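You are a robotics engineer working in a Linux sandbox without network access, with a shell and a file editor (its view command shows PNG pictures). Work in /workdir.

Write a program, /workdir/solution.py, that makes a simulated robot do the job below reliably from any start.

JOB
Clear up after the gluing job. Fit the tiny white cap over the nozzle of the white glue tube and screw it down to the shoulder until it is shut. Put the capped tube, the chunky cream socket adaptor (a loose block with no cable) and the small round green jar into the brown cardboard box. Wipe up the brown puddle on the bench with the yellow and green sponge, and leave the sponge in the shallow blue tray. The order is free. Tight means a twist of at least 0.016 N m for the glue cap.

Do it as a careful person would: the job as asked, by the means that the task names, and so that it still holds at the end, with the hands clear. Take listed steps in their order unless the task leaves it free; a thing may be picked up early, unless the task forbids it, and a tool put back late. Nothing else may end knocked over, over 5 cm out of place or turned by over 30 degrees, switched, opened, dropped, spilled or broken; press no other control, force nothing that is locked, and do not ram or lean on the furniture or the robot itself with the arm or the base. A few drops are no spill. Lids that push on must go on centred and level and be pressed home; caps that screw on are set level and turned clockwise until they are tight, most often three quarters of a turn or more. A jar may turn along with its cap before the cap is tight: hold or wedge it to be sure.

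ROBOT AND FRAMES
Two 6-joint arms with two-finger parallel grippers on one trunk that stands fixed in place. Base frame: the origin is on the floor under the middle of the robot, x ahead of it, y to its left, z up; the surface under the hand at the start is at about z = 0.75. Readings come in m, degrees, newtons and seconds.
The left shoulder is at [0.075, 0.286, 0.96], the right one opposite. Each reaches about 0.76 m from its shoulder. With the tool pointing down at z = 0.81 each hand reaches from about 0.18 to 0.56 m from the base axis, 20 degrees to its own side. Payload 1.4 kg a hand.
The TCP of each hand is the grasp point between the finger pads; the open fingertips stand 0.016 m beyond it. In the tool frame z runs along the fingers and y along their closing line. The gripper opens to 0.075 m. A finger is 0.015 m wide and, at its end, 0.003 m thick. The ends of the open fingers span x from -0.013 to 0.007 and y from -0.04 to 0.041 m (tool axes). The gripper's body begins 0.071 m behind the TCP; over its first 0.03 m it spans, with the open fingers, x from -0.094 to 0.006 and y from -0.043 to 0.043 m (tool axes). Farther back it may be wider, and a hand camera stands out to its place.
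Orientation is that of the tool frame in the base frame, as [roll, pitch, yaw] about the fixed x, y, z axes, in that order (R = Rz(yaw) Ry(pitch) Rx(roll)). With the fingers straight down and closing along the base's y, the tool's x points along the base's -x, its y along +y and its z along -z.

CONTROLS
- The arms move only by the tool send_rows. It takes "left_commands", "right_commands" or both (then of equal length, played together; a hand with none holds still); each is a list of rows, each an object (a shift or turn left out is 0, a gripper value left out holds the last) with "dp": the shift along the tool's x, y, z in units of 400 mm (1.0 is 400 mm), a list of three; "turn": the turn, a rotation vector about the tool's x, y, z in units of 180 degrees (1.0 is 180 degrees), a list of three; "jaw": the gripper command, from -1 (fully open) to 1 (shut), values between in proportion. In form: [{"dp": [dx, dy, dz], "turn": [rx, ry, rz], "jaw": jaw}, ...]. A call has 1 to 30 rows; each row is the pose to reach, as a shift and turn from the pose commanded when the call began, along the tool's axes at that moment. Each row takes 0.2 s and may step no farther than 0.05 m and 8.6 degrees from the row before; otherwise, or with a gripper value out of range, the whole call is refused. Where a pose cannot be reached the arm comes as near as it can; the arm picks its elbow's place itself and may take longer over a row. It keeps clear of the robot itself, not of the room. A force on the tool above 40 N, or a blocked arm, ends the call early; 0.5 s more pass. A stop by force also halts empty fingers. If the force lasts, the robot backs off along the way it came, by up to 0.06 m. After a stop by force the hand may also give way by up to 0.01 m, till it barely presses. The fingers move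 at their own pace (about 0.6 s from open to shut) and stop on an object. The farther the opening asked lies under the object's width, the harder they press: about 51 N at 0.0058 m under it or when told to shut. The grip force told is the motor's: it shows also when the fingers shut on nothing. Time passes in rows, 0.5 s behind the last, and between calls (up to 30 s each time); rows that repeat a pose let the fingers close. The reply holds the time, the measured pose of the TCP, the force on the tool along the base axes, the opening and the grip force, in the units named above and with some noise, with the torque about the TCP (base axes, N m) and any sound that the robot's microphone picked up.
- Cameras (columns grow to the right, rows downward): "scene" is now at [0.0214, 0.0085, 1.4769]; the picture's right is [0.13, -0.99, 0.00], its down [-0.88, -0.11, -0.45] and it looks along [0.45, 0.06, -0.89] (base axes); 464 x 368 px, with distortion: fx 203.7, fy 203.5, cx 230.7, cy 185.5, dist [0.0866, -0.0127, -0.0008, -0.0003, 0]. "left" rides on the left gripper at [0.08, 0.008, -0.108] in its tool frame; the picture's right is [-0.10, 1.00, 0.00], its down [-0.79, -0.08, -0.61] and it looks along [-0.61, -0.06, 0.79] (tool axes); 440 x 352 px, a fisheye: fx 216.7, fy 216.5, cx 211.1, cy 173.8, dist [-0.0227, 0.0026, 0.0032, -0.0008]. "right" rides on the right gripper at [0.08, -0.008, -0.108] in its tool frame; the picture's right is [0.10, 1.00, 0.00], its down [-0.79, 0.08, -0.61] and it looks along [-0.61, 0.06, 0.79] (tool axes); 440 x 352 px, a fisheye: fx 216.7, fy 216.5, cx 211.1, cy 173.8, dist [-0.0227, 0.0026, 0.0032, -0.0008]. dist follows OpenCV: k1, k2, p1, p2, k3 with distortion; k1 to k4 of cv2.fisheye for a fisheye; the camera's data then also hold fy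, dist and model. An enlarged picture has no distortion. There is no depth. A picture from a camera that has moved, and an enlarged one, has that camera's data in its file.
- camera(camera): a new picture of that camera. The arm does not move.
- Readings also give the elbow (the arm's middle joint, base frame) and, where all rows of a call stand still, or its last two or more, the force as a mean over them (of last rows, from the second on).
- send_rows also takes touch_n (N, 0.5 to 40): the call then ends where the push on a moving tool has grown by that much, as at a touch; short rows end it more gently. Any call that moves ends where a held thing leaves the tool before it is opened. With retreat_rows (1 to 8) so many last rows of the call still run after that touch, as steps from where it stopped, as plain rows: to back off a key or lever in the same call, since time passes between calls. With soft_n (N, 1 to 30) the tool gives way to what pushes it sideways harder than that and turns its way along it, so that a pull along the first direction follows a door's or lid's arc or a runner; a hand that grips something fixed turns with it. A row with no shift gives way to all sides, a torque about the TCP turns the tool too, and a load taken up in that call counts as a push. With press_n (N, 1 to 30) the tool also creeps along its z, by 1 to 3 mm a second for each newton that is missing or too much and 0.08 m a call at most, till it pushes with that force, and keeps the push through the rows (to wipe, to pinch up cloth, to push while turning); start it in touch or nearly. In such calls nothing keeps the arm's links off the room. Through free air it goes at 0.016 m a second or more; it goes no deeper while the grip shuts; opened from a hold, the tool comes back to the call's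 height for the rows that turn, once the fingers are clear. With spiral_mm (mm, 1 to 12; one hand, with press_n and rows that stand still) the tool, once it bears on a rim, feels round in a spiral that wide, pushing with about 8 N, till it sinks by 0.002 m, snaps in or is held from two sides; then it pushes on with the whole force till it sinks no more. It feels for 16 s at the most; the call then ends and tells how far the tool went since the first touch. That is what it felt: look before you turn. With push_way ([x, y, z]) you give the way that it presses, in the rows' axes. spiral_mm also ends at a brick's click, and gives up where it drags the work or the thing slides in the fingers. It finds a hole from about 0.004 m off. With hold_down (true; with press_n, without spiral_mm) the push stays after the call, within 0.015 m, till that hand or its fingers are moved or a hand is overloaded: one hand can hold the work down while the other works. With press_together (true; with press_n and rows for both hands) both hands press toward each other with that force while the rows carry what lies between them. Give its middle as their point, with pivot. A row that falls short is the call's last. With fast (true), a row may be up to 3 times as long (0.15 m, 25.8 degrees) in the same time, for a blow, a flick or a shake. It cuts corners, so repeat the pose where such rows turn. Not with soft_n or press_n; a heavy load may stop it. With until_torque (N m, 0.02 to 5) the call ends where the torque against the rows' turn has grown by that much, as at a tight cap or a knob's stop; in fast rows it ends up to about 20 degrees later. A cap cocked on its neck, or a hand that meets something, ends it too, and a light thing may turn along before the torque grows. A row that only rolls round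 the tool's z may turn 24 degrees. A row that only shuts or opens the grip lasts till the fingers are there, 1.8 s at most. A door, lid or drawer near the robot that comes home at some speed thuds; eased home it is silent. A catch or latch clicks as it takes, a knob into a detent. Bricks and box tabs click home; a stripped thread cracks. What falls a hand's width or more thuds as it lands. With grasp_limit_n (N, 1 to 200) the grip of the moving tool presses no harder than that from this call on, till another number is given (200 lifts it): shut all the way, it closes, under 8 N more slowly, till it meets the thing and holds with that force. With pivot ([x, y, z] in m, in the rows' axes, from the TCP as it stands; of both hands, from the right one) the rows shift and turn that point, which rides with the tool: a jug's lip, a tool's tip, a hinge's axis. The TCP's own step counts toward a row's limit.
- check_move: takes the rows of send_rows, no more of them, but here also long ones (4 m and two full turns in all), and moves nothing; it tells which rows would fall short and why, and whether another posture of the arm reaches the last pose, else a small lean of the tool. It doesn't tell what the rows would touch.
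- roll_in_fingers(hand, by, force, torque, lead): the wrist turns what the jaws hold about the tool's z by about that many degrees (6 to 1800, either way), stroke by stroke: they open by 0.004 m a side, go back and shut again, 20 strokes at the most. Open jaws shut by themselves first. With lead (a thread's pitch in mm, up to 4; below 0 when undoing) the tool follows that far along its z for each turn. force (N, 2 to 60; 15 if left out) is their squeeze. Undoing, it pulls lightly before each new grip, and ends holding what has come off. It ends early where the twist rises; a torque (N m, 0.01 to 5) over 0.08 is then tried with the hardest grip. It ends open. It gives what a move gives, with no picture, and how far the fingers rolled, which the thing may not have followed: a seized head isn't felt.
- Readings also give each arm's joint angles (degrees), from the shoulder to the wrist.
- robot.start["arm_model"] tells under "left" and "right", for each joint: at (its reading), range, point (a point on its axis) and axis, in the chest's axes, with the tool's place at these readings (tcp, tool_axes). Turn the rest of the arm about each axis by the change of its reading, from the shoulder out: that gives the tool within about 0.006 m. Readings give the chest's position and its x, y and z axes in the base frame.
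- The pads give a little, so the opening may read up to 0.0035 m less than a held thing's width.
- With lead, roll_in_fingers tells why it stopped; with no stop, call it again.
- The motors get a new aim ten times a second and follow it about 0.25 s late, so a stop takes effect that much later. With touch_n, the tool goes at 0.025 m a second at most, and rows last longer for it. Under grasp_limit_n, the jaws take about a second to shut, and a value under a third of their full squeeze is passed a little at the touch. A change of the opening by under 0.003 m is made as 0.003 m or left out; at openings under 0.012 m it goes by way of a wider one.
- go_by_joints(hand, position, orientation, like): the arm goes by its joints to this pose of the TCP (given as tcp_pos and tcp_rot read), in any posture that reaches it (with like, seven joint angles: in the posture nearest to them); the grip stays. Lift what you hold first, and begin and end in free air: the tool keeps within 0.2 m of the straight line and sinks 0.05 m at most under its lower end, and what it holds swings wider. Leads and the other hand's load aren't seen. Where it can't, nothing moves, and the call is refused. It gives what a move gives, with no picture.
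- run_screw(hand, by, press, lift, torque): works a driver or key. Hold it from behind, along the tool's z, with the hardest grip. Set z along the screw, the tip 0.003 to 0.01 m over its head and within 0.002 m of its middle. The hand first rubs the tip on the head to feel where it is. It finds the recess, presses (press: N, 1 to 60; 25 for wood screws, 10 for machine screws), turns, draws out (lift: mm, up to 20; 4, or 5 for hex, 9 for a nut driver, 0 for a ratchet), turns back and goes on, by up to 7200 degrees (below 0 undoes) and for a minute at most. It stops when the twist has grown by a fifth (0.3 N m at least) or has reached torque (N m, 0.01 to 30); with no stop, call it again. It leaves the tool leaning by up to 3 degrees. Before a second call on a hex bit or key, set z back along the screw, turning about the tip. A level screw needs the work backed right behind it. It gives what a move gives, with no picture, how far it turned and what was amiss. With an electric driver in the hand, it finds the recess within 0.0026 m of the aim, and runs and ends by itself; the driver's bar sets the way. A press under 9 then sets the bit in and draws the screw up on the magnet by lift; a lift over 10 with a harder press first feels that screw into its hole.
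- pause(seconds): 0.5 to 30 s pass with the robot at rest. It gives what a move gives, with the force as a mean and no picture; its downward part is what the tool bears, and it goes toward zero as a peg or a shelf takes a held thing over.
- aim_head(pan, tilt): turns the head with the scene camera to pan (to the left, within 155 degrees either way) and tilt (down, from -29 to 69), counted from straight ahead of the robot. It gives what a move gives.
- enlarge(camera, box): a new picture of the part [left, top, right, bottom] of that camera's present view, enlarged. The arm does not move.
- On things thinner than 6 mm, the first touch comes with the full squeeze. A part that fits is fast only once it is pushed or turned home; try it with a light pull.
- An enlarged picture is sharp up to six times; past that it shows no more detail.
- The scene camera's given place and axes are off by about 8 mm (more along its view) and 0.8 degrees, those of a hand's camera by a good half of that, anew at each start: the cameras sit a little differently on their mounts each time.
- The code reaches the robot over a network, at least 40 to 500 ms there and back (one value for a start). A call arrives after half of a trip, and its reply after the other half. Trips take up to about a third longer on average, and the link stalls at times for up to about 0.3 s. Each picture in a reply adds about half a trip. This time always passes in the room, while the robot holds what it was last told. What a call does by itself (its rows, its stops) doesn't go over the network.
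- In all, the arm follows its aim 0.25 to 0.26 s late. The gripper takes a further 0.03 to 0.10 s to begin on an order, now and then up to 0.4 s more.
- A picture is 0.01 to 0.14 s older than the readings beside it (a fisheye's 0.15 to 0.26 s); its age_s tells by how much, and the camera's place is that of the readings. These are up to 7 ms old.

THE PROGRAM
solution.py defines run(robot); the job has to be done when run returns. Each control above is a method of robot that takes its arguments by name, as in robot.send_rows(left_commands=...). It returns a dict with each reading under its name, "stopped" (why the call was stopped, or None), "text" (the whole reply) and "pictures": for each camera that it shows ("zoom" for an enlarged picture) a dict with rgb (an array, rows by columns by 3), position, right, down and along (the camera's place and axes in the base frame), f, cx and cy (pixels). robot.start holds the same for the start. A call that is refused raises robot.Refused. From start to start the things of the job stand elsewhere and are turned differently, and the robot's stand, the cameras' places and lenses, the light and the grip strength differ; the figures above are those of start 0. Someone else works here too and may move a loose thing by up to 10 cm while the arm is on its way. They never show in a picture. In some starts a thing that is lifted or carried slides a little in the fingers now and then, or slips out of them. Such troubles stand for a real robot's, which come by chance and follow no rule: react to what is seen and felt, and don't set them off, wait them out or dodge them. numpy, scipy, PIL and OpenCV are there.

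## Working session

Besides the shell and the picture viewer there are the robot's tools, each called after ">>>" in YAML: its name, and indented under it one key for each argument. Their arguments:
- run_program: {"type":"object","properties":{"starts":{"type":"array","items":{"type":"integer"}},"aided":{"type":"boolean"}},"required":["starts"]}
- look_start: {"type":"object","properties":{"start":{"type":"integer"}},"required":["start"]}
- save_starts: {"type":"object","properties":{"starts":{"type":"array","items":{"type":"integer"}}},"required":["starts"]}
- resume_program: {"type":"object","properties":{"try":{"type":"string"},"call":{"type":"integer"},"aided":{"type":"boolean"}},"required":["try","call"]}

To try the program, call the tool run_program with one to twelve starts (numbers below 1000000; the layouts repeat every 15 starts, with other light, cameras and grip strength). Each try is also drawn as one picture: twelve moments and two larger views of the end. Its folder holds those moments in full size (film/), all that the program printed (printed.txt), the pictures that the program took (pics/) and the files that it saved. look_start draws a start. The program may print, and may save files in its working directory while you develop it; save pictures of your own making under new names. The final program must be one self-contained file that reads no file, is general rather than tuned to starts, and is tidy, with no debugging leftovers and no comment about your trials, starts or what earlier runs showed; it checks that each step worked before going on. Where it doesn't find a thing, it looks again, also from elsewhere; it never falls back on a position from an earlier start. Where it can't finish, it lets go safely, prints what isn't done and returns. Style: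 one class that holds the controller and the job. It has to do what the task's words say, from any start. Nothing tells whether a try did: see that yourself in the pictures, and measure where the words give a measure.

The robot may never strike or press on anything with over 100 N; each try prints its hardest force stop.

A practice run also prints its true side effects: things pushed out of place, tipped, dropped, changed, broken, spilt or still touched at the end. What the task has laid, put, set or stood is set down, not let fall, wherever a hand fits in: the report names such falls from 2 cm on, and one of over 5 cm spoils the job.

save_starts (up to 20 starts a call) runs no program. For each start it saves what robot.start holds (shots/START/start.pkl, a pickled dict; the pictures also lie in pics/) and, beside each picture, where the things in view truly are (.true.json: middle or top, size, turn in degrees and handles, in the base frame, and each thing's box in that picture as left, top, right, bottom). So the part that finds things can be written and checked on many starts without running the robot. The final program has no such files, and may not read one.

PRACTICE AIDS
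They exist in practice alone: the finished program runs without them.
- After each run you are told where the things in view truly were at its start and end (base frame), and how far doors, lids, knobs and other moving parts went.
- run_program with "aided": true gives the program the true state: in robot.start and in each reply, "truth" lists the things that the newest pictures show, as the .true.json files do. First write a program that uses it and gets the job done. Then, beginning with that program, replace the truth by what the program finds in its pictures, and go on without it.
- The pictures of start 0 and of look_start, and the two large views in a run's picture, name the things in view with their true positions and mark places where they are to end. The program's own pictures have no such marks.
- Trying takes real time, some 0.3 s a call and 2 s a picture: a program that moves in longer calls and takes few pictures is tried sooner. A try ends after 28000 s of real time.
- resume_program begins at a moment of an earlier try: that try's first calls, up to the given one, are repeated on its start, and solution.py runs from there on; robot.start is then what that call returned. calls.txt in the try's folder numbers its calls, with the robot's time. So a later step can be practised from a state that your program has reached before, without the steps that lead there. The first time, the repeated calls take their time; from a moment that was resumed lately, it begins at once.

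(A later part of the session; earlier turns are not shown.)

```bash
cd /workdir/dev; sed -n 292,328p p0_head.py; cat p2_fing.py p3_move.py p4_plan.py
```

```text
    Edges count only where the mask of the seen part, if there is one, is set.
    """
    parts = [(*outline(part), (part[6] - part[5]) / 1000, min(part[3], part[4] or part[3]) / 2000) for part in PARTS[name]]

    def score(changes):
        total, rot = 1.0, np.swapaxes(turn(UP, yaw + changes[:, 2]), 1, 2)
        for (points, outward, height, half), image in zip(parts, images):
            points = pos + changes[:, None, :3] * (1, 1, 0) + (1 + changes[:, None, 3:]) * points @ rot
            outward = outward @ rot
            points[..., 2] -= height * (((view.pos - points) * outward).sum(-1) > 0)
            inside, outside = project(view, points - outward * min(gap, half)), project(view, points + outward * gap)
            step = sample(image, inside) - sample(image, outside)
            if seen is not None:
                weight = sample(seen, inside) * sample(seen, outside)
                step = step * weight / np.maximum(weight.mean(-1, keepdims=True), 0.35)
            total = total * (np.maximum(step.mean(-1), 0) + 0.02)
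        return total ** (1 / len(parts)) - 20 * changes[:, 3] ** 2

    change, reach = np.zeros(4), np.array([0.008, 0.008, 12, 0.01])
    for gap, count in ((0.006, 600), (0.002, 200)):
        images = [blurred(view, likeness(view, part[0]), pos, min(gap, sizes[3]) / 2) for part, sizes in zip(PARTS[name], parts)]
        change, match = search(score, change, reach, 8, count)
        reach = np.minimum(reach, (0.003, 0.003, 4, 1))
    return SimpleNamespace(pos=pos + change[:3] * (1, 1, 0), yaw=yaw + change[2], match=match)


def scan(view, name, height=BENCH, count=3):
    """Rough places and turns at which the picture looks like a thing, anywhere on the bench."""
    pixel, yaws, total = 0.003, np.arange(0, 360 if len(PARTS[name]) > 1 else 180, 10), 1.0
    half = int(np.hypot(*SIZE[name][:2]) / 2 / pixel) + 6
    grid = np.stack(np.meshgrid(*[np.arange(half, -half - 1, -1) * pixel] * 2, [0], indexing='ij'), -1)[:, :, 0]
    for colour, *sizes in PARTS[name]:
        x, y, length, width, *levels = np.array(sizes) / 1000
        image, scores = cv2.GaussianBlur(likeness(view, colour), (0, 0), 1.5), []
        layer = np.minimum(*[top_view(view, pixel=pixel, height=height + level, image=image)[0] for level in levels])
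        for yaw in yaws:

    def fit_fingers(self, hand, view):
        """The shift of the hand's camera, in tool axes, that lays the fingertips' outline onto the picture."""
        points, outward = [], []
        for sign in (1, -1):
            face = np.array([0.0, sign * (self.width(hand) / 2 + 0.0004), TIP])
            for first, last, normal in (((6.5, 0, 0), (-3, 0, 0), (0, -1, 0)),
                                        ((7.1, 0.3, 0), (7.1, 1.0, 0), (1, 0, 0)),
                                        ((7.6, 1.3, 0), (7.6, 2.1, 0), (1, 0, 0)),
                                        ((6.8, 3.15, 0), (5.5, 3.8, 0), (0.45, 0.9, 0))):
                points.append(face + np.linspace(first, last, 8) * (0.001, 0.001 * sign, 0.001))
                outward += [np.multiply(normal, (1, sign, 1))] * 8
        points, outward = np.concatenate(points), np.array(outward)
        view, shift = placed(view, *self.mount[hand]), np.zeros(3)
        for gap, spread, count in ((0.0012, 0.004, 1500), (0.0004, 0.0007, 300)):
            image = log_gray(view, gap * 2000)
            shift, quality = search(lambda s: np.tanh(contrast(view, image, points - s[:, None], outward, gap) / 0.6).mean(1),
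                                    shift, [spread] * 3, count=count)
        return shift, quality

    def survey(self):
        """Parks the arms, makes the top view of the bench and finds the things and the free room in it."""
        for hand in HANDS:
            self.park(hand)
        if self.head is None:
            self.call('aim_head', pan=0, tilt=58)
            self.head = make_view(self.call('camera', camera='scene')['pictures']['scene'])
        image, edges = None, np.linspace(AREA[2], AREA[3], 4)
        for index in (0, 2, 1):
            tile, seen = top_view(self.head_zoom([(x, y, BENCH) for x in (AREA[0] + 0.04, AREA[1]) for y in edges[index:index + 2]]))
            image = tile if image is None else np.where(seen[..., None], tile, image)
        self.plan = overhead(image, self.head.pos)
        self.find_things()
        bare = bare_bench(self.plan) * (1 - covered(self.plan, self.things))
        self.room = cv2.distanceTransform(bare, cv2.DIST_L2, 3) * PIXEL
        keys, self.descriptors = self.sift.detectAndCompute(gray(image), bare)
        self.landmarks = plan_points([key.pt for key in keys])
        dark = cv2.morphologyEx(np.uint8(tones(self.plan)[..., 2] < -0.8), cv2.MORPH_OPEN, np.ones((45, 45)))
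        dark[round((AREA[1] - 0.5) / PIXEL):] = 0
        dark[np.maximum(likeness(self.plan, 'card'), likeness(self.plan, 'moss')) + likeness(self.plan, 'blue') > 0.3] = 0
        self.to_tall = cv2.distanceTransform(1 - cv2.morphologyEx(dark, cv2.MORPH_OPEN, np.ones((31, 31))), cv2.DIST_L2, 3) * PIXEL
        self.find_cap()
        self.find_puddle(bare)

    def find_things(self):
        old, self.things = self.things, {name: thing for name in PARTS for thing in [locate(self.plan, name)] if thing}
        if 'box' in old and 'box' in self.things:
            self.things['box'].yaw -= 180 * round((self.things['box'].yaw - old['box'].yaw) / 180)
        sponge, tube = self.things.get('sponge'), self.things.get('tube')
        if sponge:
            tray = fit_thing(self.plan, 'tray', sponge.pos, sponge.yaw, 1 - np.float32(covered(self.plan, {'sponge': sponge})))
            if tray.match > 0.6:
                self.things['tray'] = tray
        adaptor = self.things.get('adaptor')
        if tube and 'adaptor' not in self.packed:
            raised = self.head.pos + (tube.pos - self.head.pos) * (1 - SIZE['adaptor'][2] / (self.head.pos[2] - BENCH))
            if not adaptor or np.linalg.norm((raised - adaptor.pos)[:2]) < 0.025:
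                tube = self.things['tube'] = fit_thing(self.plan, 'tube', raised, tube.yaw)
                self.things['adaptor'] = SimpleNamespace(pos=np.r_[tube.pos[:2], BENCH], yaw=tube.yaw)
        for name in CARGO:
            self.note_packing(name)
        self.place_packed()

    def inside(self, name, container):
        """Whether a thing lies within the walls of the box or the tray."""
        if name not in self.things or container not in self.things:
            return False
        thing, around = self.things[name], self.things[container]
        points = (thing.pos + footprint(name) @ turn(UP, thing.yaw).T - around.pos) @ turn(UP, around.yaw)
        return bool((np.abs(points) < np.array(SIZE[container]) / 2 + 0.002)[:, :2].all())

    def note_packing(self, name):
        thing, box = self.things.get(name), self.things.get('box')
        if self.inside(name, 'box'):
            self.packed[name] = (thing.pos - box.pos) @ turn(UP, box.yaw), thing.yaw - box.yaw
        elif thing and box and getattr(thing, 'match', 0) > LEAST_MATCH[name] + 0.15:
            self.packed.pop(name, None)

    def place_packed(self):
        box = self.things.get('box')
        for name, (pos, yaw) in self.packed.items() if box else ():
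            self.things[name] = SimpleNamespace(pos=box.pos + turn(UP, box.yaw) @ pos, yaw=box.yaw + yaw)

    def find_cap(self):
        fits = [fit_round(self.plan, CAP_STANDING, pos, UP, (0.004, 0.004, 0), 0, (0.0015, 0.0008))
                for pos in specks(self.plan, self.room > 0.006, 14)]
        pos, _, match = max(fits, key=lambda fit: fit[2])
        if match > LEAST_MATCH['cap']:
            self.things['cap'] = SimpleNamespace(pos=pos, yaw=0.0, match=match)

    def find_puddle(self, bare):
        """Notes the points of the brown patches that lie on the bench and are wider than its stains."""
        wet = (likeness(self.plan, 'brown') > 0.5) * (1 - covered(self.plan, self.things))
        labels, count = ndimage.label(cv2.morphologyEx(wet, cv2.MORPH_OPEN, np.ones((7, 7))))
        self.puddle = np.zeros((0, 3))
        for label in range(1, count + 1):
            patch = np.uint8(labels == label)
            border = cv2.dilate(patch, np.ones((25, 25))) > cv2.dilate(patch, np.ones((13, 13)))
            if bare[border].mean() > 0.6:
                self.puddle = np.r_[self.puddle, plan_points(np.argwhere(patch)[:, ::-1])]

    def look(self, hand, target=None):
        """A picture of the hand's camera, whole or enlarged round a point, by which the hand's pose is corrected."""
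        if target is None:
            view = placed(make_view(self.call('camera', camera=hand)['pictures'][hand]), *self.camera_pose(hand))
        else:
            view = self.hand_view(hand, target, 130)
        self.register(hand, view)
        return view

    def calibrate(self, hand):
        """Finds where the hand's camera sits, by the fingertips against a bare part of the bench."""
        grid = plan_points(np.argwhere(self.room[::25, ::25] > 0.02)[:, ::-1] * 25)
        spots = grid + UP * 0.06
        marks = (np.linalg.norm(grid[:, None, :2] - self.landmarks[:, :2], axis=-1) < 0.07).sum(1)
        behind = np.min([sample(self.room, plan_pixels(grid + (0.035, side, 0))[None])[0] for side in (-0.04, 0.04)], 0)
        cost = self.strain(hand, spots, np.broadcast_to(DOWN, (len(spots), 3, 3)), 0.05) - np.minimum(behind, 0.02) * 100 - np.minimum(marks, 300) / 300
        for _ in range(3):
            spot = spots[cost.argmin()]
            self.travel(hand, spot, DOWN, 0.05)
            self.grip(hand, 0.05)
            shift, match = self.fit_fingers(hand, self.hand_view(hand, self.pose(hand)[0], 75))
            if match > 0.6:
                self.mount[hand] = (self.mount[hand][0] + shift, self.mount[hand][1])
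                if self.register(hand, self.hand_view(hand, spot - UP * 0.06, 130)):
                    return
            cost += 3 * (np.linalg.norm(spots - spot, axis=1) < 0.04)
        raise RuntimeError('the %s hand could not be located' % hand)

    # ---- moves

    def spaced(self, start, rows, step):
        """The rows, with more of them between any that lie too far apart."""
        path, (origin, axes) = [], start
        for pos, rot, jaw in rows:
            spin = rotvec(rot @ axes.T)
            count = int(max(np.linalg.norm(pos - origin) / step, np.degrees(np.linalg.norm(spin)) / 8.4)) + 1
            path += [(origin + (pos - origin) * part, rotation(spin * part) @ axes, jaw) for part in np.arange(1, count + 1) / count]
            origin, axes = pos, rot
        return path

    def led(self, hand, angles, change, deadband):
        """The reading to aim at for this change of the joints, each led by the lag that its friction causes."""
        return self.forward(hand, angles + change + JOINT_LAG * np.clip(change / deadband, -1, 1) + JOINT_SAG)[:2]

    def glide(self, hand, *poses, step=0.03, opening=None, **options):
        """Goes through these working-frame poses in straight lines."""
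        jaw = self.jaw[hand] if opening is None else 1 - 2 * opening / FULL_OPENING
        rows, last = [], self.angles(hand)
        for pos, rot, _ in self.spaced(self.reading(hand), [(*self.as_read(hand, *pose), jaw) for pose in poses], step):
            angles, _ = self.inverse(hand, pos, rot, last)
            rows.append((*self.led(hand, last, angles - last, 0.002), jaw))
            last = angles
        return self.play(hand, self.spaced(self.command[hand], rows, 0.048), **options)

    def trim(self, hand, pos, point=(0, 0, 0), across=0.0006, along=0.0015):
        """Brings a point of the tool to a place with the shoulder and the wrist, which stick less than the elbow."""
        for _ in range(6):
            now, rot = self.pose(hand)
            error = (pos - now) @ rot - point
            if np.linalg.norm(error[:2]) < across and abs(error[2]) < along:
                break
            angles, change = self.angles(hand), np.zeros(6)
            at, _, points, axes = self.forward(hand, angles)
            effect = rot.T @ np.cross(axes, at + rot @ point - points).T
            used, rows = ([3, 4], [0, 1]) if abs(error[2]) < along else ([1, 3, 4], [0, 1, 2])
            change[used] = np.clip(np.linalg.solve(effect[np.ix_(rows, used)], error[rows]), -0.04, 0.04)
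            self.play(hand, self.spaced(self.command[hand], [(*self.led(hand, angles, change, 0.001), self.jaw[hand])], 0.048))

    def grip(self, hand, opening, force=None):
        row = (*self.command[hand], 1 - 2 * min(opening / FULL_OPENING, 1))
        self.play(hand, [row] * 3, **({} if force is None else {'grasp_limit_n': force}))

    def travel(self, hand, pos, rot, opening=None):
        """Goes to a pose along a line in joint space, high enough that hand and load clear what stands on the way."""
        first, last, (shift, twist) = self.angles(hand), self.solve(hand, pos, rot)[0], self.offset[hand]
        parts = np.linspace(0, 1, int(np.abs(last - first).max() / 0.13) + 3)
        way, rots = self.forward(hand, first + (last - first) * parts[:, None])[:2]
        way, rots, body, load = way + shift, rots @ twist, hand_points(FULL_OPENING), self.load[hand]
        if load:
            body = np.r_[body, (footprint(load.name) - load.pos) @ load.rot]
        body = body @ np.swapaxes(rots, 1, 2)
        floor = (self.ground(way[:, None] + body, load and load.name) + 0.02 - body[..., 2]).max()
        way[:, 2] = np.maximum(way[0, 2] + (way[-1, 2] - way[0, 2]) * parts, floor)
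        self.glide(hand, *[(way[0], rots[0])] * 2, *zip(way, rots), step=0.04)
        self.expect(hand, last)
        self.glide(hand, (pos, rot), opening=opening)
        self.check_load(hand)

    def park(self, hand):
        """Takes a hand out of the head's view, and lets its aim start afresh from there."""
        pos, rot = PARK[hand]
        if np.linalg.norm(self.pose(hand)[0] - pos) > 0.04:
            if self.head is None:
                self.glide(hand, (pos, rot), step=0.04)
            else:
                self.travel(hand, pos, rot)
            self.command[hand] = self.reading(hand)
            self.call('go_by_joints', hand=hand, position=self.state[hand + '_tcp_pos'],
                      orientation=self.state[hand + '_tcp_rot'], like=self.state[hand + '_joint angles'])

    # ---- planning

    def ground(self, points, ignore):
        """The height of what stands under each point or near it."""
        height = BENCH + 0.14 * (sample(self.to_tall, plan_pixels(points)) < 0.02)
        for name, thing in self.things.items():
            beyond = np.abs((points - thing.pos) @ turn(UP, thing.yaw)) - np.array(SIZE[name]) / 2
            near = (beyond[..., :2].max(-1) < 0.025) & (name != ignore)
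            height = np.maximum(height, near * (thing.pos[2] + SIZE[name][2]))
        return height

    def clearance(self, points, ignore=()):
        """How far each set of points stays from the things on the bench."""
        gaps = [block_distance(points, name, thing) for name, thing in self.things.items() if name not in ignore]
        tall = sample(self.to_tall, plan_pixels(points))
        return np.min(gaps + [np.hypot(tall, np.maximum(points[..., 2] - BENCH - 0.14, 0))], 0).min(-1)

    def strain(self, hand, pos, rot, opening, ignore=(), rise=0.07):
        """Cost of working at each of these poses: it grows near other things and near the limits of the joints."""
        cost = 0.0
        for lift in (0, rise):
            angles, reached = self.solve(hand, pos + UP * lift, rot)
            room = np.degrees(np.abs(self.arm[hand].limits - angles[..., None]).min(-1))
            cost = cost + np.where(reached, 0, 100) + (np.maximum([8, 8, 28, 8, 8, 15] - room, 0) ** 2).sum(-1) / 500
        points = pos[..., None, :] + hand_points(opening) @ np.swapaxes(rot, -1, -2)
        gap = np.minimum(self.clearance(points, ignore), points[..., 16:, 2].min(-1) - BENCH)
        return cost + (np.maximum(0.02 - gap, 0) / 0.01) ** 3

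    def holds(self, name, upright):
        """Tool poses that take a thing, in the thing's frame, and the cost of their lean."""
        yaws = np.arange(0, 360, 20) if name in ('jar', 'cap') else (0,) if upright and name == 'tube' else (0, 180)
        leans = ((0,), (0,)) if upright else (np.arange(-40, 41, 8), (-8, -4, 0, 4, 8))
        yaw, pitch, roll, rise = (grid.ravel() for grid in np.meshgrid(yaws, *leans, (0, 0.01) if name == 'sponge' else 0))
        rot = turn(UP, yaw) @ DOWN @ turn((1, 0, 0), roll) @ turn((0, 1, 0), pitch)
        lowest = (hand_points(SIZE[name][1])[[0, 1, 8, 9]] @ np.swapaxes(rot, 1, 2))[..., 2].min(-1)
        pos = (GRIPS[name].along, 0, 0) + UP * (GRIPS[name].height + rise - lowest)[:, None]
        return pos, rot, (pitch / 30) ** 2 + (roll / 7) ** 2 + 200 * rise

    def best_holds(self, hand, name, upright=False):
        """A few good holds on a thing where it lies, the best first."""
        thing, (pos, rot, cost) = self.things[name], self.holds(name, upright)
        ignore = (name, 'adaptor') if thing.pos[2] > BENCH + 0.02 else (name,)
        cost = cost + self.strain(hand, *carried(thing.pos, thing.yaw, pos, rot), GRIPS[name].opening, ignore)
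        return [SimpleNamespace(name=name, pos=pos[k], rot=rot[k], cost=cost[k]) for k in np.argsort(cost)[:8]]

    def best_place(self, hand, hold, places):
        """The best of the places (positions, turns, costs) for a thing that is held so, with the cost."""
        pos, yaw, cost = places
        opening = GRIPS[hold.name].most + 0.005
        ignore = (hold.name, 'tray') if hold.name == 'sponge' else (hold.name,)
        cost = cost + self.strain(hand, *carried(pos, yaw, hold.pos, hold.rot), opening, ignore)
        return SimpleNamespace(pos=pos[cost.argmin()], yaw=yaw[cost.argmin()], cost=cost.min())

    def best_hold(self, hand, name, places):
        """The hold that serves best both to take a thing and to set it at one of the places."""
        holds = self.best_holds(hand, name)
        for hold in holds:
            hold.cost += self.best_place(hand, hold, places).cost
        return min(holds, key=lambda hold: hold.cost)

    def roomy(self, name, pos, yaws, margin):
        """All pairs of these positions and turns at which a thing fits, with their outlines and a cost for tight ones."""
        pos, yaw = np.repeat(pos, len(yaws), 0), np.tile(yaws, len(pos))
        points = pos[:, None] + footprint(name) @ np.swapaxes(turn(UP, yaw), 1, 2) + UP * 0.008
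        gap = self.clearance(points, (name,))
        fits = gap > min(0.006, gap.max() - 0.002)
        return pos[fits], yaw[fits], points[fits], (np.maximum(margin - gap[fits], 0) / 0.008) ** 2

    def bench_places(self, name, near):
        """Free places on the bare bench, the nearer to a point the better."""
        grid = plan_points(np.argwhere(self.room[::25, ::25] > SIZE[name][1] / 2 + 0.008)[:, ::-1] * 25)
        grid = grid[np.argsort(np.linalg.norm(grid - near, axis=1))[:160]]
        pos, yaw, points, cost = self.roomy(name, grid, np.arange(0, 360, 30.0), 0.03)
        edge = sample(self.room, plan_pixels(points)).min(-1)
        cost = cost + (np.maximum(0.02 - edge, 0) / 0.008) ** 2 + 4 * np.linalg.norm(pos - near, axis=1)
        best = np.argsort(cost)[:900]
        return pos[best], yaw[best], cost[best]

    def box_places(self, name):
        """Free places on the floor of the box, the farther from its middle the better, which leaves room for more."""
        box = self.things['box']
        local = np.array([(x, y, 0.003) for x in np.linspace(-0.063, 0.063, 15) for y in np.linspace(-0.048, 0.048, 13)])
        pos, yaw, points, cost = self.roomy(name, box.pos + local @ turn(UP, box.yaw).T, box.yaw + np.arange(0, 360, 90), 0.016)
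        inside = (np.abs((points - box.pos) @ turn(UP, box.yaw))[..., :2] < np.array(SIZE['box'][:2]) / 2).all((1, 2))
        return pos, yaw, cost + 100 * ~inside - 12 * np.linalg.norm(pos - box.pos, axis=1)

    def tray_places(self):
        tray = self.things['tray']
        return np.array([tray.pos + UP * 0.002] * 2), tray.yaw + np.array([0, 180]), np.zeros(2)
```

```bash
cd /workdir/dev; cat p5_hand.py p6_wipe.py p7_cap.py p8_run.py
```

```text
    # ---- taking and setting down

    def check_load(self, hand):
        load = self.load[hand]
        if load and not GRIPS[load.name].least < self.width(hand) < GRIPS[load.name].most:
            raise RuntimeError('the %s is not held well' % load.name)

    def sight(self, hand, name):
        """Checks with the hand's camera that a thing is still where it was, and notes its exact place."""
        old = self.things[name]
        view = self.look(hand, old.pos + UP * SIZE[name][2] / 2)
        if name == 'cap':
            pos, _, match = fit_round(self.hand_view(hand, old.pos, 40), CAP_STANDING, old.pos, UP, (0.003, 0.003, 0), 0)
            new = SimpleNamespace(pos=pos, yaw=old.yaw, match=match)
        else:
            new = fit_thing(view, name, old.pos, old.yaw)
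            new.yaw = old.yaw if name == 'jar' else new.yaw
        moved = np.linalg.norm(new.pos - old.pos)
        if new.match < LEAST_MATCH[name] * (0.5 if moved < 0.003 and name != 'cap' else 1) or moved > 0.012:
            raise RuntimeError('the %s is not where it was' % name)
        self.things[name] = new
        return new

    def pick(self, hand, hold):
        """Takes a thing with this hold and lifts it a little."""
        name, opening, force = hold.name, GRIPS[hold.name].opening, GRIPS[hold.name].force
        if hold.cost > 30:
            raise RuntimeError('the %s hand has no way to take the %s' % (hand, name))
        if not self.sightings[hand]:
            self.calibrate(hand)
        thing = self.things[name]
        pos, rot = carried(thing.pos, thing.yaw, hold.pos, hold.rot)
        self.travel(hand, pos + UP * 0.07, rot, opening)
        thing = self.sight(hand, name)
        pos, rot = carried(thing.pos, thing.yaw, hold.pos, hold.rot)
        self.glide(hand, (pos + UP * (SIZE[name][2] + 0.006), rot), step=0.02)
        thing = self.sight(hand, name)
        pos, rot = carried(thing.pos, thing.yaw, hold.pos, hold.rot)
        self.glide(hand, (pos + UP * (SIZE[name][2] + 0.003), rot), (pos + UP * 0.002, rot), step=0.012)
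        if np.linalg.norm(self.pose(hand)[0] - pos) > 0.011:
            raise RuntimeError('something is in the way at the %s' % name)
        self.trim(hand, pos, across=0.0006 if name == 'cap' else 0.0015)
        self.grip(hand, 0, force)
        pos, rot = self.pose(hand)
        level, closing = turn(UP, thing.yaw), hold.rot[:, 1]
        local = (pos - thing.pos) @ level
        self.load[hand] = SimpleNamespace(name=name, pos=local - closing * ((local - hold.pos) @ closing), rot=level.T @ rot)
        self.packed.pop(name, None)
        self.check_load(hand)
        self.glide(hand, (pos + UP * 0.025, rot), step=0.012)
        self.check_load(hand)

    def put(self, hand, place):
        """Sets the hand's load down at a place, lets go and rises."""
        load = self.load[hand]
        pos, rot = carried(place.pos, place.yaw, load.pos, load.rot)
        self.glide(hand, (np.r_[pos[:2], self.pose(hand)[0][2]], rot), (pos + UP * 0.015, rot), step=0.02)
        self.glide(hand, (pos, rot), step=0.006)
        self.check_load(hand)
        if self.pose(hand)[0][2] - pos[2] > 0.012:
            raise RuntimeError('something is in the way under the %s' % load.name)
        self.grip(hand, GRIPS[load.name].most + 0.005)
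        if load.name == 'sponge':  # the fingers have room to open wide only above the tray's rim
            self.glide(hand, (pos + UP * 0.011, rot), step=0.006)
            self.grip(hand, FULL_OPENING)
        self.things[load.name], self.load[hand] = SimpleNamespace(pos=place.pos, yaw=place.yaw), None
        self.glide(hand, (pos + UP * 0.075, rot), step=0.015)

    def put_on_bench(self, hand, places):
        load = self.load[hand]
        place = self.best_place(hand, load, places)
        pos, rot = carried(place.pos, place.yaw, load.pos, load.rot)
        self.travel(hand, pos + UP * 0.025, rot)
        self.look(hand, place.pos)
        self.put(hand, place)

    def unhidden(self, hand, view):
        """The mask of the part of a hand's picture that neither the hand nor its load hides."""
        (pos, rot), load = self.pose(hand), self.load[hand]
        block = pos + (corners(load.name, ORIGIN) - load.pos) @ load.rot @ rot.T
        hidden = np.uint8(likeness(view, 'black') > 0.5)
        cv2.fillConvexPoly(hidden, cv2.convexHull(np.int32(project(view, (block[:, None] + block) / 2)).reshape(-1, 2)), 1)
        return 1 - np.float32(cv2.dilate(hidden, np.ones((9, 9)), borderType=cv2.BORDER_CONSTANT, borderValue=1))

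    def sight_container(self, hand, name):
        """Finds the box or the tray past the hand's load, first where it was and then all round there."""
        old, view = self.things[name], self.look(hand)
        seen = self.unhidden(hand, view)
        new = fit_thing(view, name, old.pos, old.yaw, seen)
        if new.match < 0.62:
            steps = np.linspace(-0.08, 0.08, 5)
            fits = [fit_thing(view, name, old.pos + (x, y, 0), old.yaw, seen) for x in steps for y in steps]
            new = max([new] + fits, key=lambda fit: fit.match - np.linalg.norm(fit.pos - old.pos))
        if new.match < LEAST_MATCH[name]:
            raise RuntimeError('the %s is not where it was' % name)
        self.things[name] = new
        self.place_packed()
        return new

    def put_into(self, hand, container, places):
        """Sets the hand's load down in the box or the tray, wherever that has got to."""
        load = self.load[hand]
        for _ in range(4):
            old, place = self.things[container], self.best_place(hand, load, places())
            if place.cost > 30:
                break
            pos, rot = carried(place.pos, place.yaw, load.pos, load.rot)
            over = (old.pos + pos) / 2 if container == 'box' else old.pos - 0.022 * rot[:, 0]
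            self.travel(hand, np.r_[over[:2], pos[2] + SIZE[container][2] + 0.02], rot)
            new = self.sight_container(hand, container)
            if np.linalg.norm(new.pos - old.pos) < 0.015 and abs(new.yaw - old.yaw) < 8:
                place.pos = new.pos + turn(UP, new.yaw - old.yaw) @ (place.pos - old.pos)
                place.yaw += new.yaw - old.yaw
                return self.put(hand, place)
        raise RuntimeError('the %s cannot be set into the %s' % (load.name, container))

    def holds_for(self, hand, name, places, upright=False):
        """The hand's hold on a thing, or None if the thing first had to be brought within its reach."""
        hold = self.best_holds(hand, name, True)[0] if upright else self.best_hold(hand, name, places)
        if hold.cost < 2.5:
            return hold
        pos, yaw, cost = self.bench_places(name, np.r_[self.things[name].pos[:2], BENCH])
        taking = [self.strain(hand, *carried(pos, yaw, *local), GRIPS[name].opening, (name,))
                  for local in list(zip(*self.holds(name, True)[:2]))[:2]]
        cost = cost + 2 * np.min(taking, 0)
        best = np.argsort(cost)[:250]
        places = pos[best], yaw[best], cost[best]
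        helper, first = min(((helper, self.best_hold(helper, name, places)) for helper in HANDS), key=lambda pair: pair[1].cost)
        if hold.cost < min(first.cost, 10):
            return hold
        self.pick(helper, first)
        self.put_on_bench(helper, places)
        return None

    def pack(self, name):
        """Puts a thing into the box."""
        if not self.load['left']:
            pos, yaw, cost = self.box_places(name)
            hold = self.holds_for('left', name, (pos, yaw, cost - cost.min()))
            if hold is None:
                return
            self.pick('left', hold)
        self.put_into('left', 'box', lambda: self.box_places(name))
        self.note_packing(name)

    # ---- wiping

    def strokes(self, hold):
        """The sponge's turn and the corners of a loop along which it covers the puddle, with the cost."""
        yaws = np.arange(0, 360, 15.0)
        level = turn(UP, yaws)
        local = self.puddle @ level
        low, high = local.min(1), local.max(1)
        reach = np.maximum((high - low) / 2 - (0.032, 0.0, 0.0), (0.005, 0.03, 0.0))
        loop = ((low + high)[:, None] / 2 + reach[:, None] * [(-1, -1, 0), (-1, 1, 0), (1, 1, 0), (1, -1, 0)]) @ np.swapaxes(level, 1, 2)
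        points = loop[:, :, None] + (footprint('sponge') @ np.swapaxes(level, 1, 2))[:, None] + UP * 0.008
        cost = self.strain('right', *carried(loop, np.repeat(yaws[:, None], 4, 1), hold.pos, hold.rot), 0.05, ('sponge',), 0.03)
        cost = (cost + (np.maximum(0.03 - self.clearance(points, ('sponge',)), 0) / 0.012) ** 3).max(1)
        return yaws[cost.argmin()], loop[cost.argmin()], cost.min()

    def wipe(self):
        holds = self.best_holds('right', 'sponge')
        for hold in holds:
            hold.cost += self.strokes(hold)[2] + self.best_place('right', hold, self.tray_places()).cost
        self.pick('right', min(holds, key=lambda hold: hold.cost))
        load = self.load['right']
        yaw, loop, cost = self.strokes(load)
        if cost > 20:
            raise RuntimeError('there is no room to wipe')
        way, rot = carried(loop, yaw, load.pos, load.rot)
        self.travel('right', way[0] + UP * 0.02, rot)
        self.look('right', loop.mean(0))
        self.glide('right', (way[0] - UP * 0.004, rot), step=0.008)
        self.glide('right', *[(pos - UP * 0.005, rot) for pos in [*way[1:], way[0]] * 4], step=0.016)
        self.glide('right', (way[0] + UP * 0.025, rot), step=0.012)
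        self.check_load('right')
        self.put_sponge_away()

    def put_sponge_away(self):
        if not self.load['right']:
            self.pick('right', self.best_hold('right', 'sponge', self.tray_places()))
        self.put_into('right', 'tray', self.tray_places)

    # ---- capping

    def in_tool(self, hand, base, axis):
        pos, rot = self.pose(hand)
        return (base - pos) @ rot, axis @ rot

    def from_tool(self, hand, base, axis):
        pos, rot = self.pose(hand)
        return pos + rot @ base, rot @ axis

    def fit_held(self, view, shape, base, axis, across, depth, tilt, gaps, least):
        """Fits a round body whose place is known so well across the line of sight and along it."""
        spread = (frame(base - view.pos, view.rot[:, 0]) * (*np.broadcast_to(across, 2), depth)).T
        base, axis, match = fit_round(view, shape, base, axis, spread, tilt, gaps)
        if match < least:
            raise RuntimeError('the tube or its cap is not seen where it should be')
        return base, axis

    def present_tube(self):
        """Holds the tube nozzle up where the right hand can work on it, and finds how it sits in the fingers."""
        load = self.load['left']
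        spots = STATION + np.array([(x, y, 0) for x in np.linspace(-0.04, 0.06, 6) for y in np.linspace(-0.06, 0.04, 6)])
        rots = np.array([turn(np.cross(UP, out), 12) @ frame(out, -UP) for out in (spots - self.arm['left'].points[0]) * (1, 1, 0)])
        tail = spots[:, None] + (footprint('tube') - load.pos) @ load.rot @ np.swapaxes(rots, 1, 2)
        cost = self.strain('left', spots, rots, 0.04, ('tube',), 0) + (np.maximum(0.03 - self.clearance(tail, ('tube',)), 0) / 0.01) ** 3
        room = sample(self.room, plan_pixels(spots)[None])[0]
        best = (cost + 10 * np.linalg.norm(spots - STATION, axis=1) - 40 * np.minimum(room, 0.06)).argmin()
        self.travel('left', spots[best], rots[best])
        self.nozzle = (TUBE_RIM - load.pos) @ load.rot, TUBE_AXIS @ load.rot
        base, axis = self.from_tool('left', *self.nozzle)
        view = self.hand_view('left', base + axis * 0.01, 45)
        base, axis = self.fit_held(view, NOZZLE_BELOW, base, axis, (0.001, 0.004), 0.0005, (2, 5), (0.0006, 0.0003), 0.4)
        self.nozzle = self.in_tool('left', base, axis)
        self.link = None

    def sight_tube(self, bare):
        """Finds the tube's rim with both hands' cameras, and with it how their ideas of the working frame differ.

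        Returns the two pictures, and the rim and the axis for the right hand. Bare tells that the nozzle is in view.
        """
        base, axis = self.from_tool('left', *self.nozzle)
        below = self.hand_view('left', base + axis * 0.018, 37)
        base, axis = self.fit_held(below, NOZZLE_BELOW if bare else TUBE_BELOW, base, axis, (0.0005, 0.0015), 0.0001,
                                   (1, 2) if bare else 0.5, (0.0005, 0.0003), 0.35)
        self.nozzle = self.in_tool('left', base, axis)
        if self.link is None:
            above = self.hand_view('right', base + axis * 0.02, 55)
            self.link = self.fit_held(above, SHOULDER, base, axis, 0.009, 0.009, 0, (0.002, 0.0007), 0.5)[0] - base, np.zeros(3)
        else:
            above = self.hand_view('right', base + self.link[0] + axis * 0.018, 37)
        rim, upward = self.fit_held(above, NOZZLE_ABOVE if bare else SHOULDER, base + self.link[0], unit(axis + self.link[1]),
                                    0.002, 0.0001, 4 if bare else 0, (0.0008, 0.0003), 0.4)
        self.link = rim - base, upward - axis
        return above, below, rim, upward

    def sight_nozzle(self, stage):
        """Where the neck's top and axis are for the right hand, and the cap's axis."""
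        above, below, rim, axis = self.sight_tube(stage < 3)
        mouth, cap_axis = self.from_tool('right', *self.cap)
        if stage < 3:
            mouth, cap_axis = self.fit_held(above, CAP_HELD, mouth, cap_axis, 0.0008, 0.0002, (0.4, 1.5), (0.0005, 0.0003), 0.3)
            self.cap = self.in_tool('right', mouth, cap_axis)
        if 0 < stage < 4:  # the left camera tells the right one's error in depth
            guess = mouth - self.link[0]
            seen = self.fit_held(below, CAP_MOUTH, guess, unit(cap_axis - self.link[1]), 0.002, 0.0001, 1, (0.001, 0.0003), 0.4)[0]
            depth, sight = unit(rim - above.pos), unit(seen - below.pos)
            across = np.cross(depth, sight)
            error = depth * (np.cross(guess - seen, sight) @ across) / (across @ across)
            rim, self.link = rim + error, (self.link[0] + error, self.link[1])
        return rim + axis * NECK_TOP, axis, cap_axis

    def seat_cap(self):
        """Brings the cap over the nozzle and lowers it onto the neck in steps, looking before each."""
        load = self.load['right']
        self.cap = (-UP * CAP_SUNK - load.pos) @ load.rot, UP @ load.rot
        self.hover(self.cap[0][2] + 0.042)
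        for stage, height in enumerate((0.021, 0.017, 0.009, 0.003, 0.001, -0.002)):
            neck, axis, cap_axis = self.sight_nozzle(stage)
            rot, lean = self.pose('right')[1], np.cross(cap_axis, axis)
            rot = rotation(lean) @ rot if np.linalg.norm(lean) > 0.02 else rot
            self.glide('right', (neck + axis * height - rot @ self.cap[0], rot), step=0.01)
            self.trim('right', neck + axis * height, self.cap[0], 0.0004, 0.0015 if height > 0 else 0.004)
            for hand in HANDS:
                self.check_load(hand)
        self.load['right'], self.turned = None, 0.0
        del self.things['cap']

    def hover(self, height):
        """Brings the right hand over the held tube's rim, along its axis."""
        (pos, rot), (base, axis) = self.pose('right'), self.from_tool('left', *self.nozzle)
        over = base + axis * height
        self.glide('right', (np.r_[pos[:2], over[2]], rot))
        self.travel('right', over, frame(-axis, heading(-120)))
        self.look('right', over - UP * 0.15)

    def roll(self, point, degrees, sink=0.0, **options):
        """Turns the right tool clockwise about a line along its z through this point."""
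        (pos, rot), parts = self.pose('right'), np.linspace(0, 1, int(abs(degrees) / 7.5) + 2)[1:]
        rots = rot @ turn(UP, degrees * parts)
        return self.glide('right', *zip(pos + rot @ point + np.outer(parts, rot[:, 2]) * sink - rots @ point, rots), **options)

    def screw_cap(self):
        """Turns the cap, stroke by stroke, until the twist has stopped two strokes in a row."""
        start, stops = self.pose('right')[1] @ turn(UP, -25), 0
        point = np.r_[self.cap[0][:2], RIM_IN_HAND]
        for stroke in range(14):
            before = self.pose('right')[1]
            stopped = self.roll(point, 75 if stroke else 50, 0.0005, until_torque=TIGHT_TWIST)
            self.turned += np.degrees(rotvec(before.T @ self.pose('right')[1])[2])
            stops = stops + 1 if stopped else 0
            self.check_load('left')
            self.grip('right', 0.02)
            if stops == 2:
                return
            self.roll(point, np.degrees(rotvec(self.pose('right')[1].T @ start)[2]))
            for _ in range(3):
                rim = self.sight_tube(False)[2]
                pos, rot = self.pose('right')
                far = np.linalg.norm(pos + rot @ point - rim) > 0.003
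                if far:
                    self.glide('right', (rim - rot @ point, rot), step=0.01)
                self.trim('right', rim, point)
                if not far:
                    break
            self.grip('right', 0, 20)
            if self.width('right') < 0.003:
                raise RuntimeError('the cap is not on the nozzle')
        raise RuntimeError('the cap does not get tight')

    def cap_height(self):
        """How far the cap's mouth stands over the tube's rim, by the left camera."""
        base, axis = self.from_tool('left', *self.nozzle)
        view = self.hand_view('left', base + axis * 0.012, 37)
        base, axis = self.fit_held(view, TUBE_BELOW, base, axis, 0.001, 0.0001, 0.5, (0.001, 0.0003), 0.2)
        spread = frame(axis, view.rot[:, 0]).T * [[0.0007], [0.00001], [0.002]]
        mouth, _, match = fit_round(view, CAP_SIDE, base + axis * 0.007, axis, spread, 0.5, (0.0006, 0.0002))
        return (mouth - base) @ axis, match

    def close_tube(self):
        tube = self.holds_for('left', 'tube', None, upright=True)
        cap = tube and self.holds_for('right', 'cap', None, upright=True)
        if not cap:
            return
        self.pick('left', tube)
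        self.present_tube()
        self.pick('right', cap)
        self.seat_cap()
        self.screw_cap()
        pos, rot = self.pose('right')
        self.glide('right', (pos - rot[:, 2] * 0.04, rot), step=0.015)
        self.cap_height()
        self.tight = True
        self.park('right')
        self.pack('tube')

    # ---- the job

    def chores(self):
        """What is still to do, in order: its wording, the things that it needs and the step that does it."""
        chores = [(len(self.puddle), 'wipe up the puddle', ('sponge', 'tray'), self.wipe),
                  (not self.inside('sponge', 'tray'), 'leave the sponge in the tray', ('sponge', 'tray'), self.put_sponge_away),
                  (not self.tight, 'cap the tube', ('tube', 'cap'), self.close_tube)]
        chores += [(name not in self.packed, 'put the %s into the box' % name, (name, 'box'), lambda name=name: self.pack(name))
                   for name in CARGO]
        return [chore[1:] for chore in chores if chore[0]]

    def let_go(self):
        """Sets down what the hands still hold, and lifts them clear."""
        for hand in reversed(HANDS):
            load = self.load[hand]
            try:
                if load and self.width(hand) > GRIPS[load.name].least / 2:
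                    self.put_on_bench(hand, self.bench_places(load.name, np.r_[self.pose(hand)[0][:2], BENCH]))
            except (RuntimeError, self.robot.Refused) as trouble:
                print('Setback:', trouble)
            self.load[hand] = None
            if self.jaw[hand] > 0.9:
                self.grip(hand, self.width(hand) + 0.02)
            pos, rot = self.pose(hand)
            self.glide(hand, (np.r_[pos[:2], min(pos[2] + 0.06, 1.0)], rot), step=0.015)
            self.park(hand)

    def run(self):
        setbacks = {}
        for _ in range(40):
            wording = None
            try:
                self.survey()
                todo = [chore for chore in self.chores() if setbacks.get(chore[0], 0) < 4]
                if not todo:
                    break
                wording, needs, step = todo[0]
                for name in needs:
                    if name not in self.things:
                        raise RuntimeError('the %s is not found' % name)
                step()
            except (RuntimeError, self.robot.Refused) as trouble:
                print('Setback:', trouble)
                setbacks[wording] = setbacks.get(wording, 0) + 1
                self.let_go()
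        for wording, _, _ in self.chores():
            print('Not done:', wording)
```

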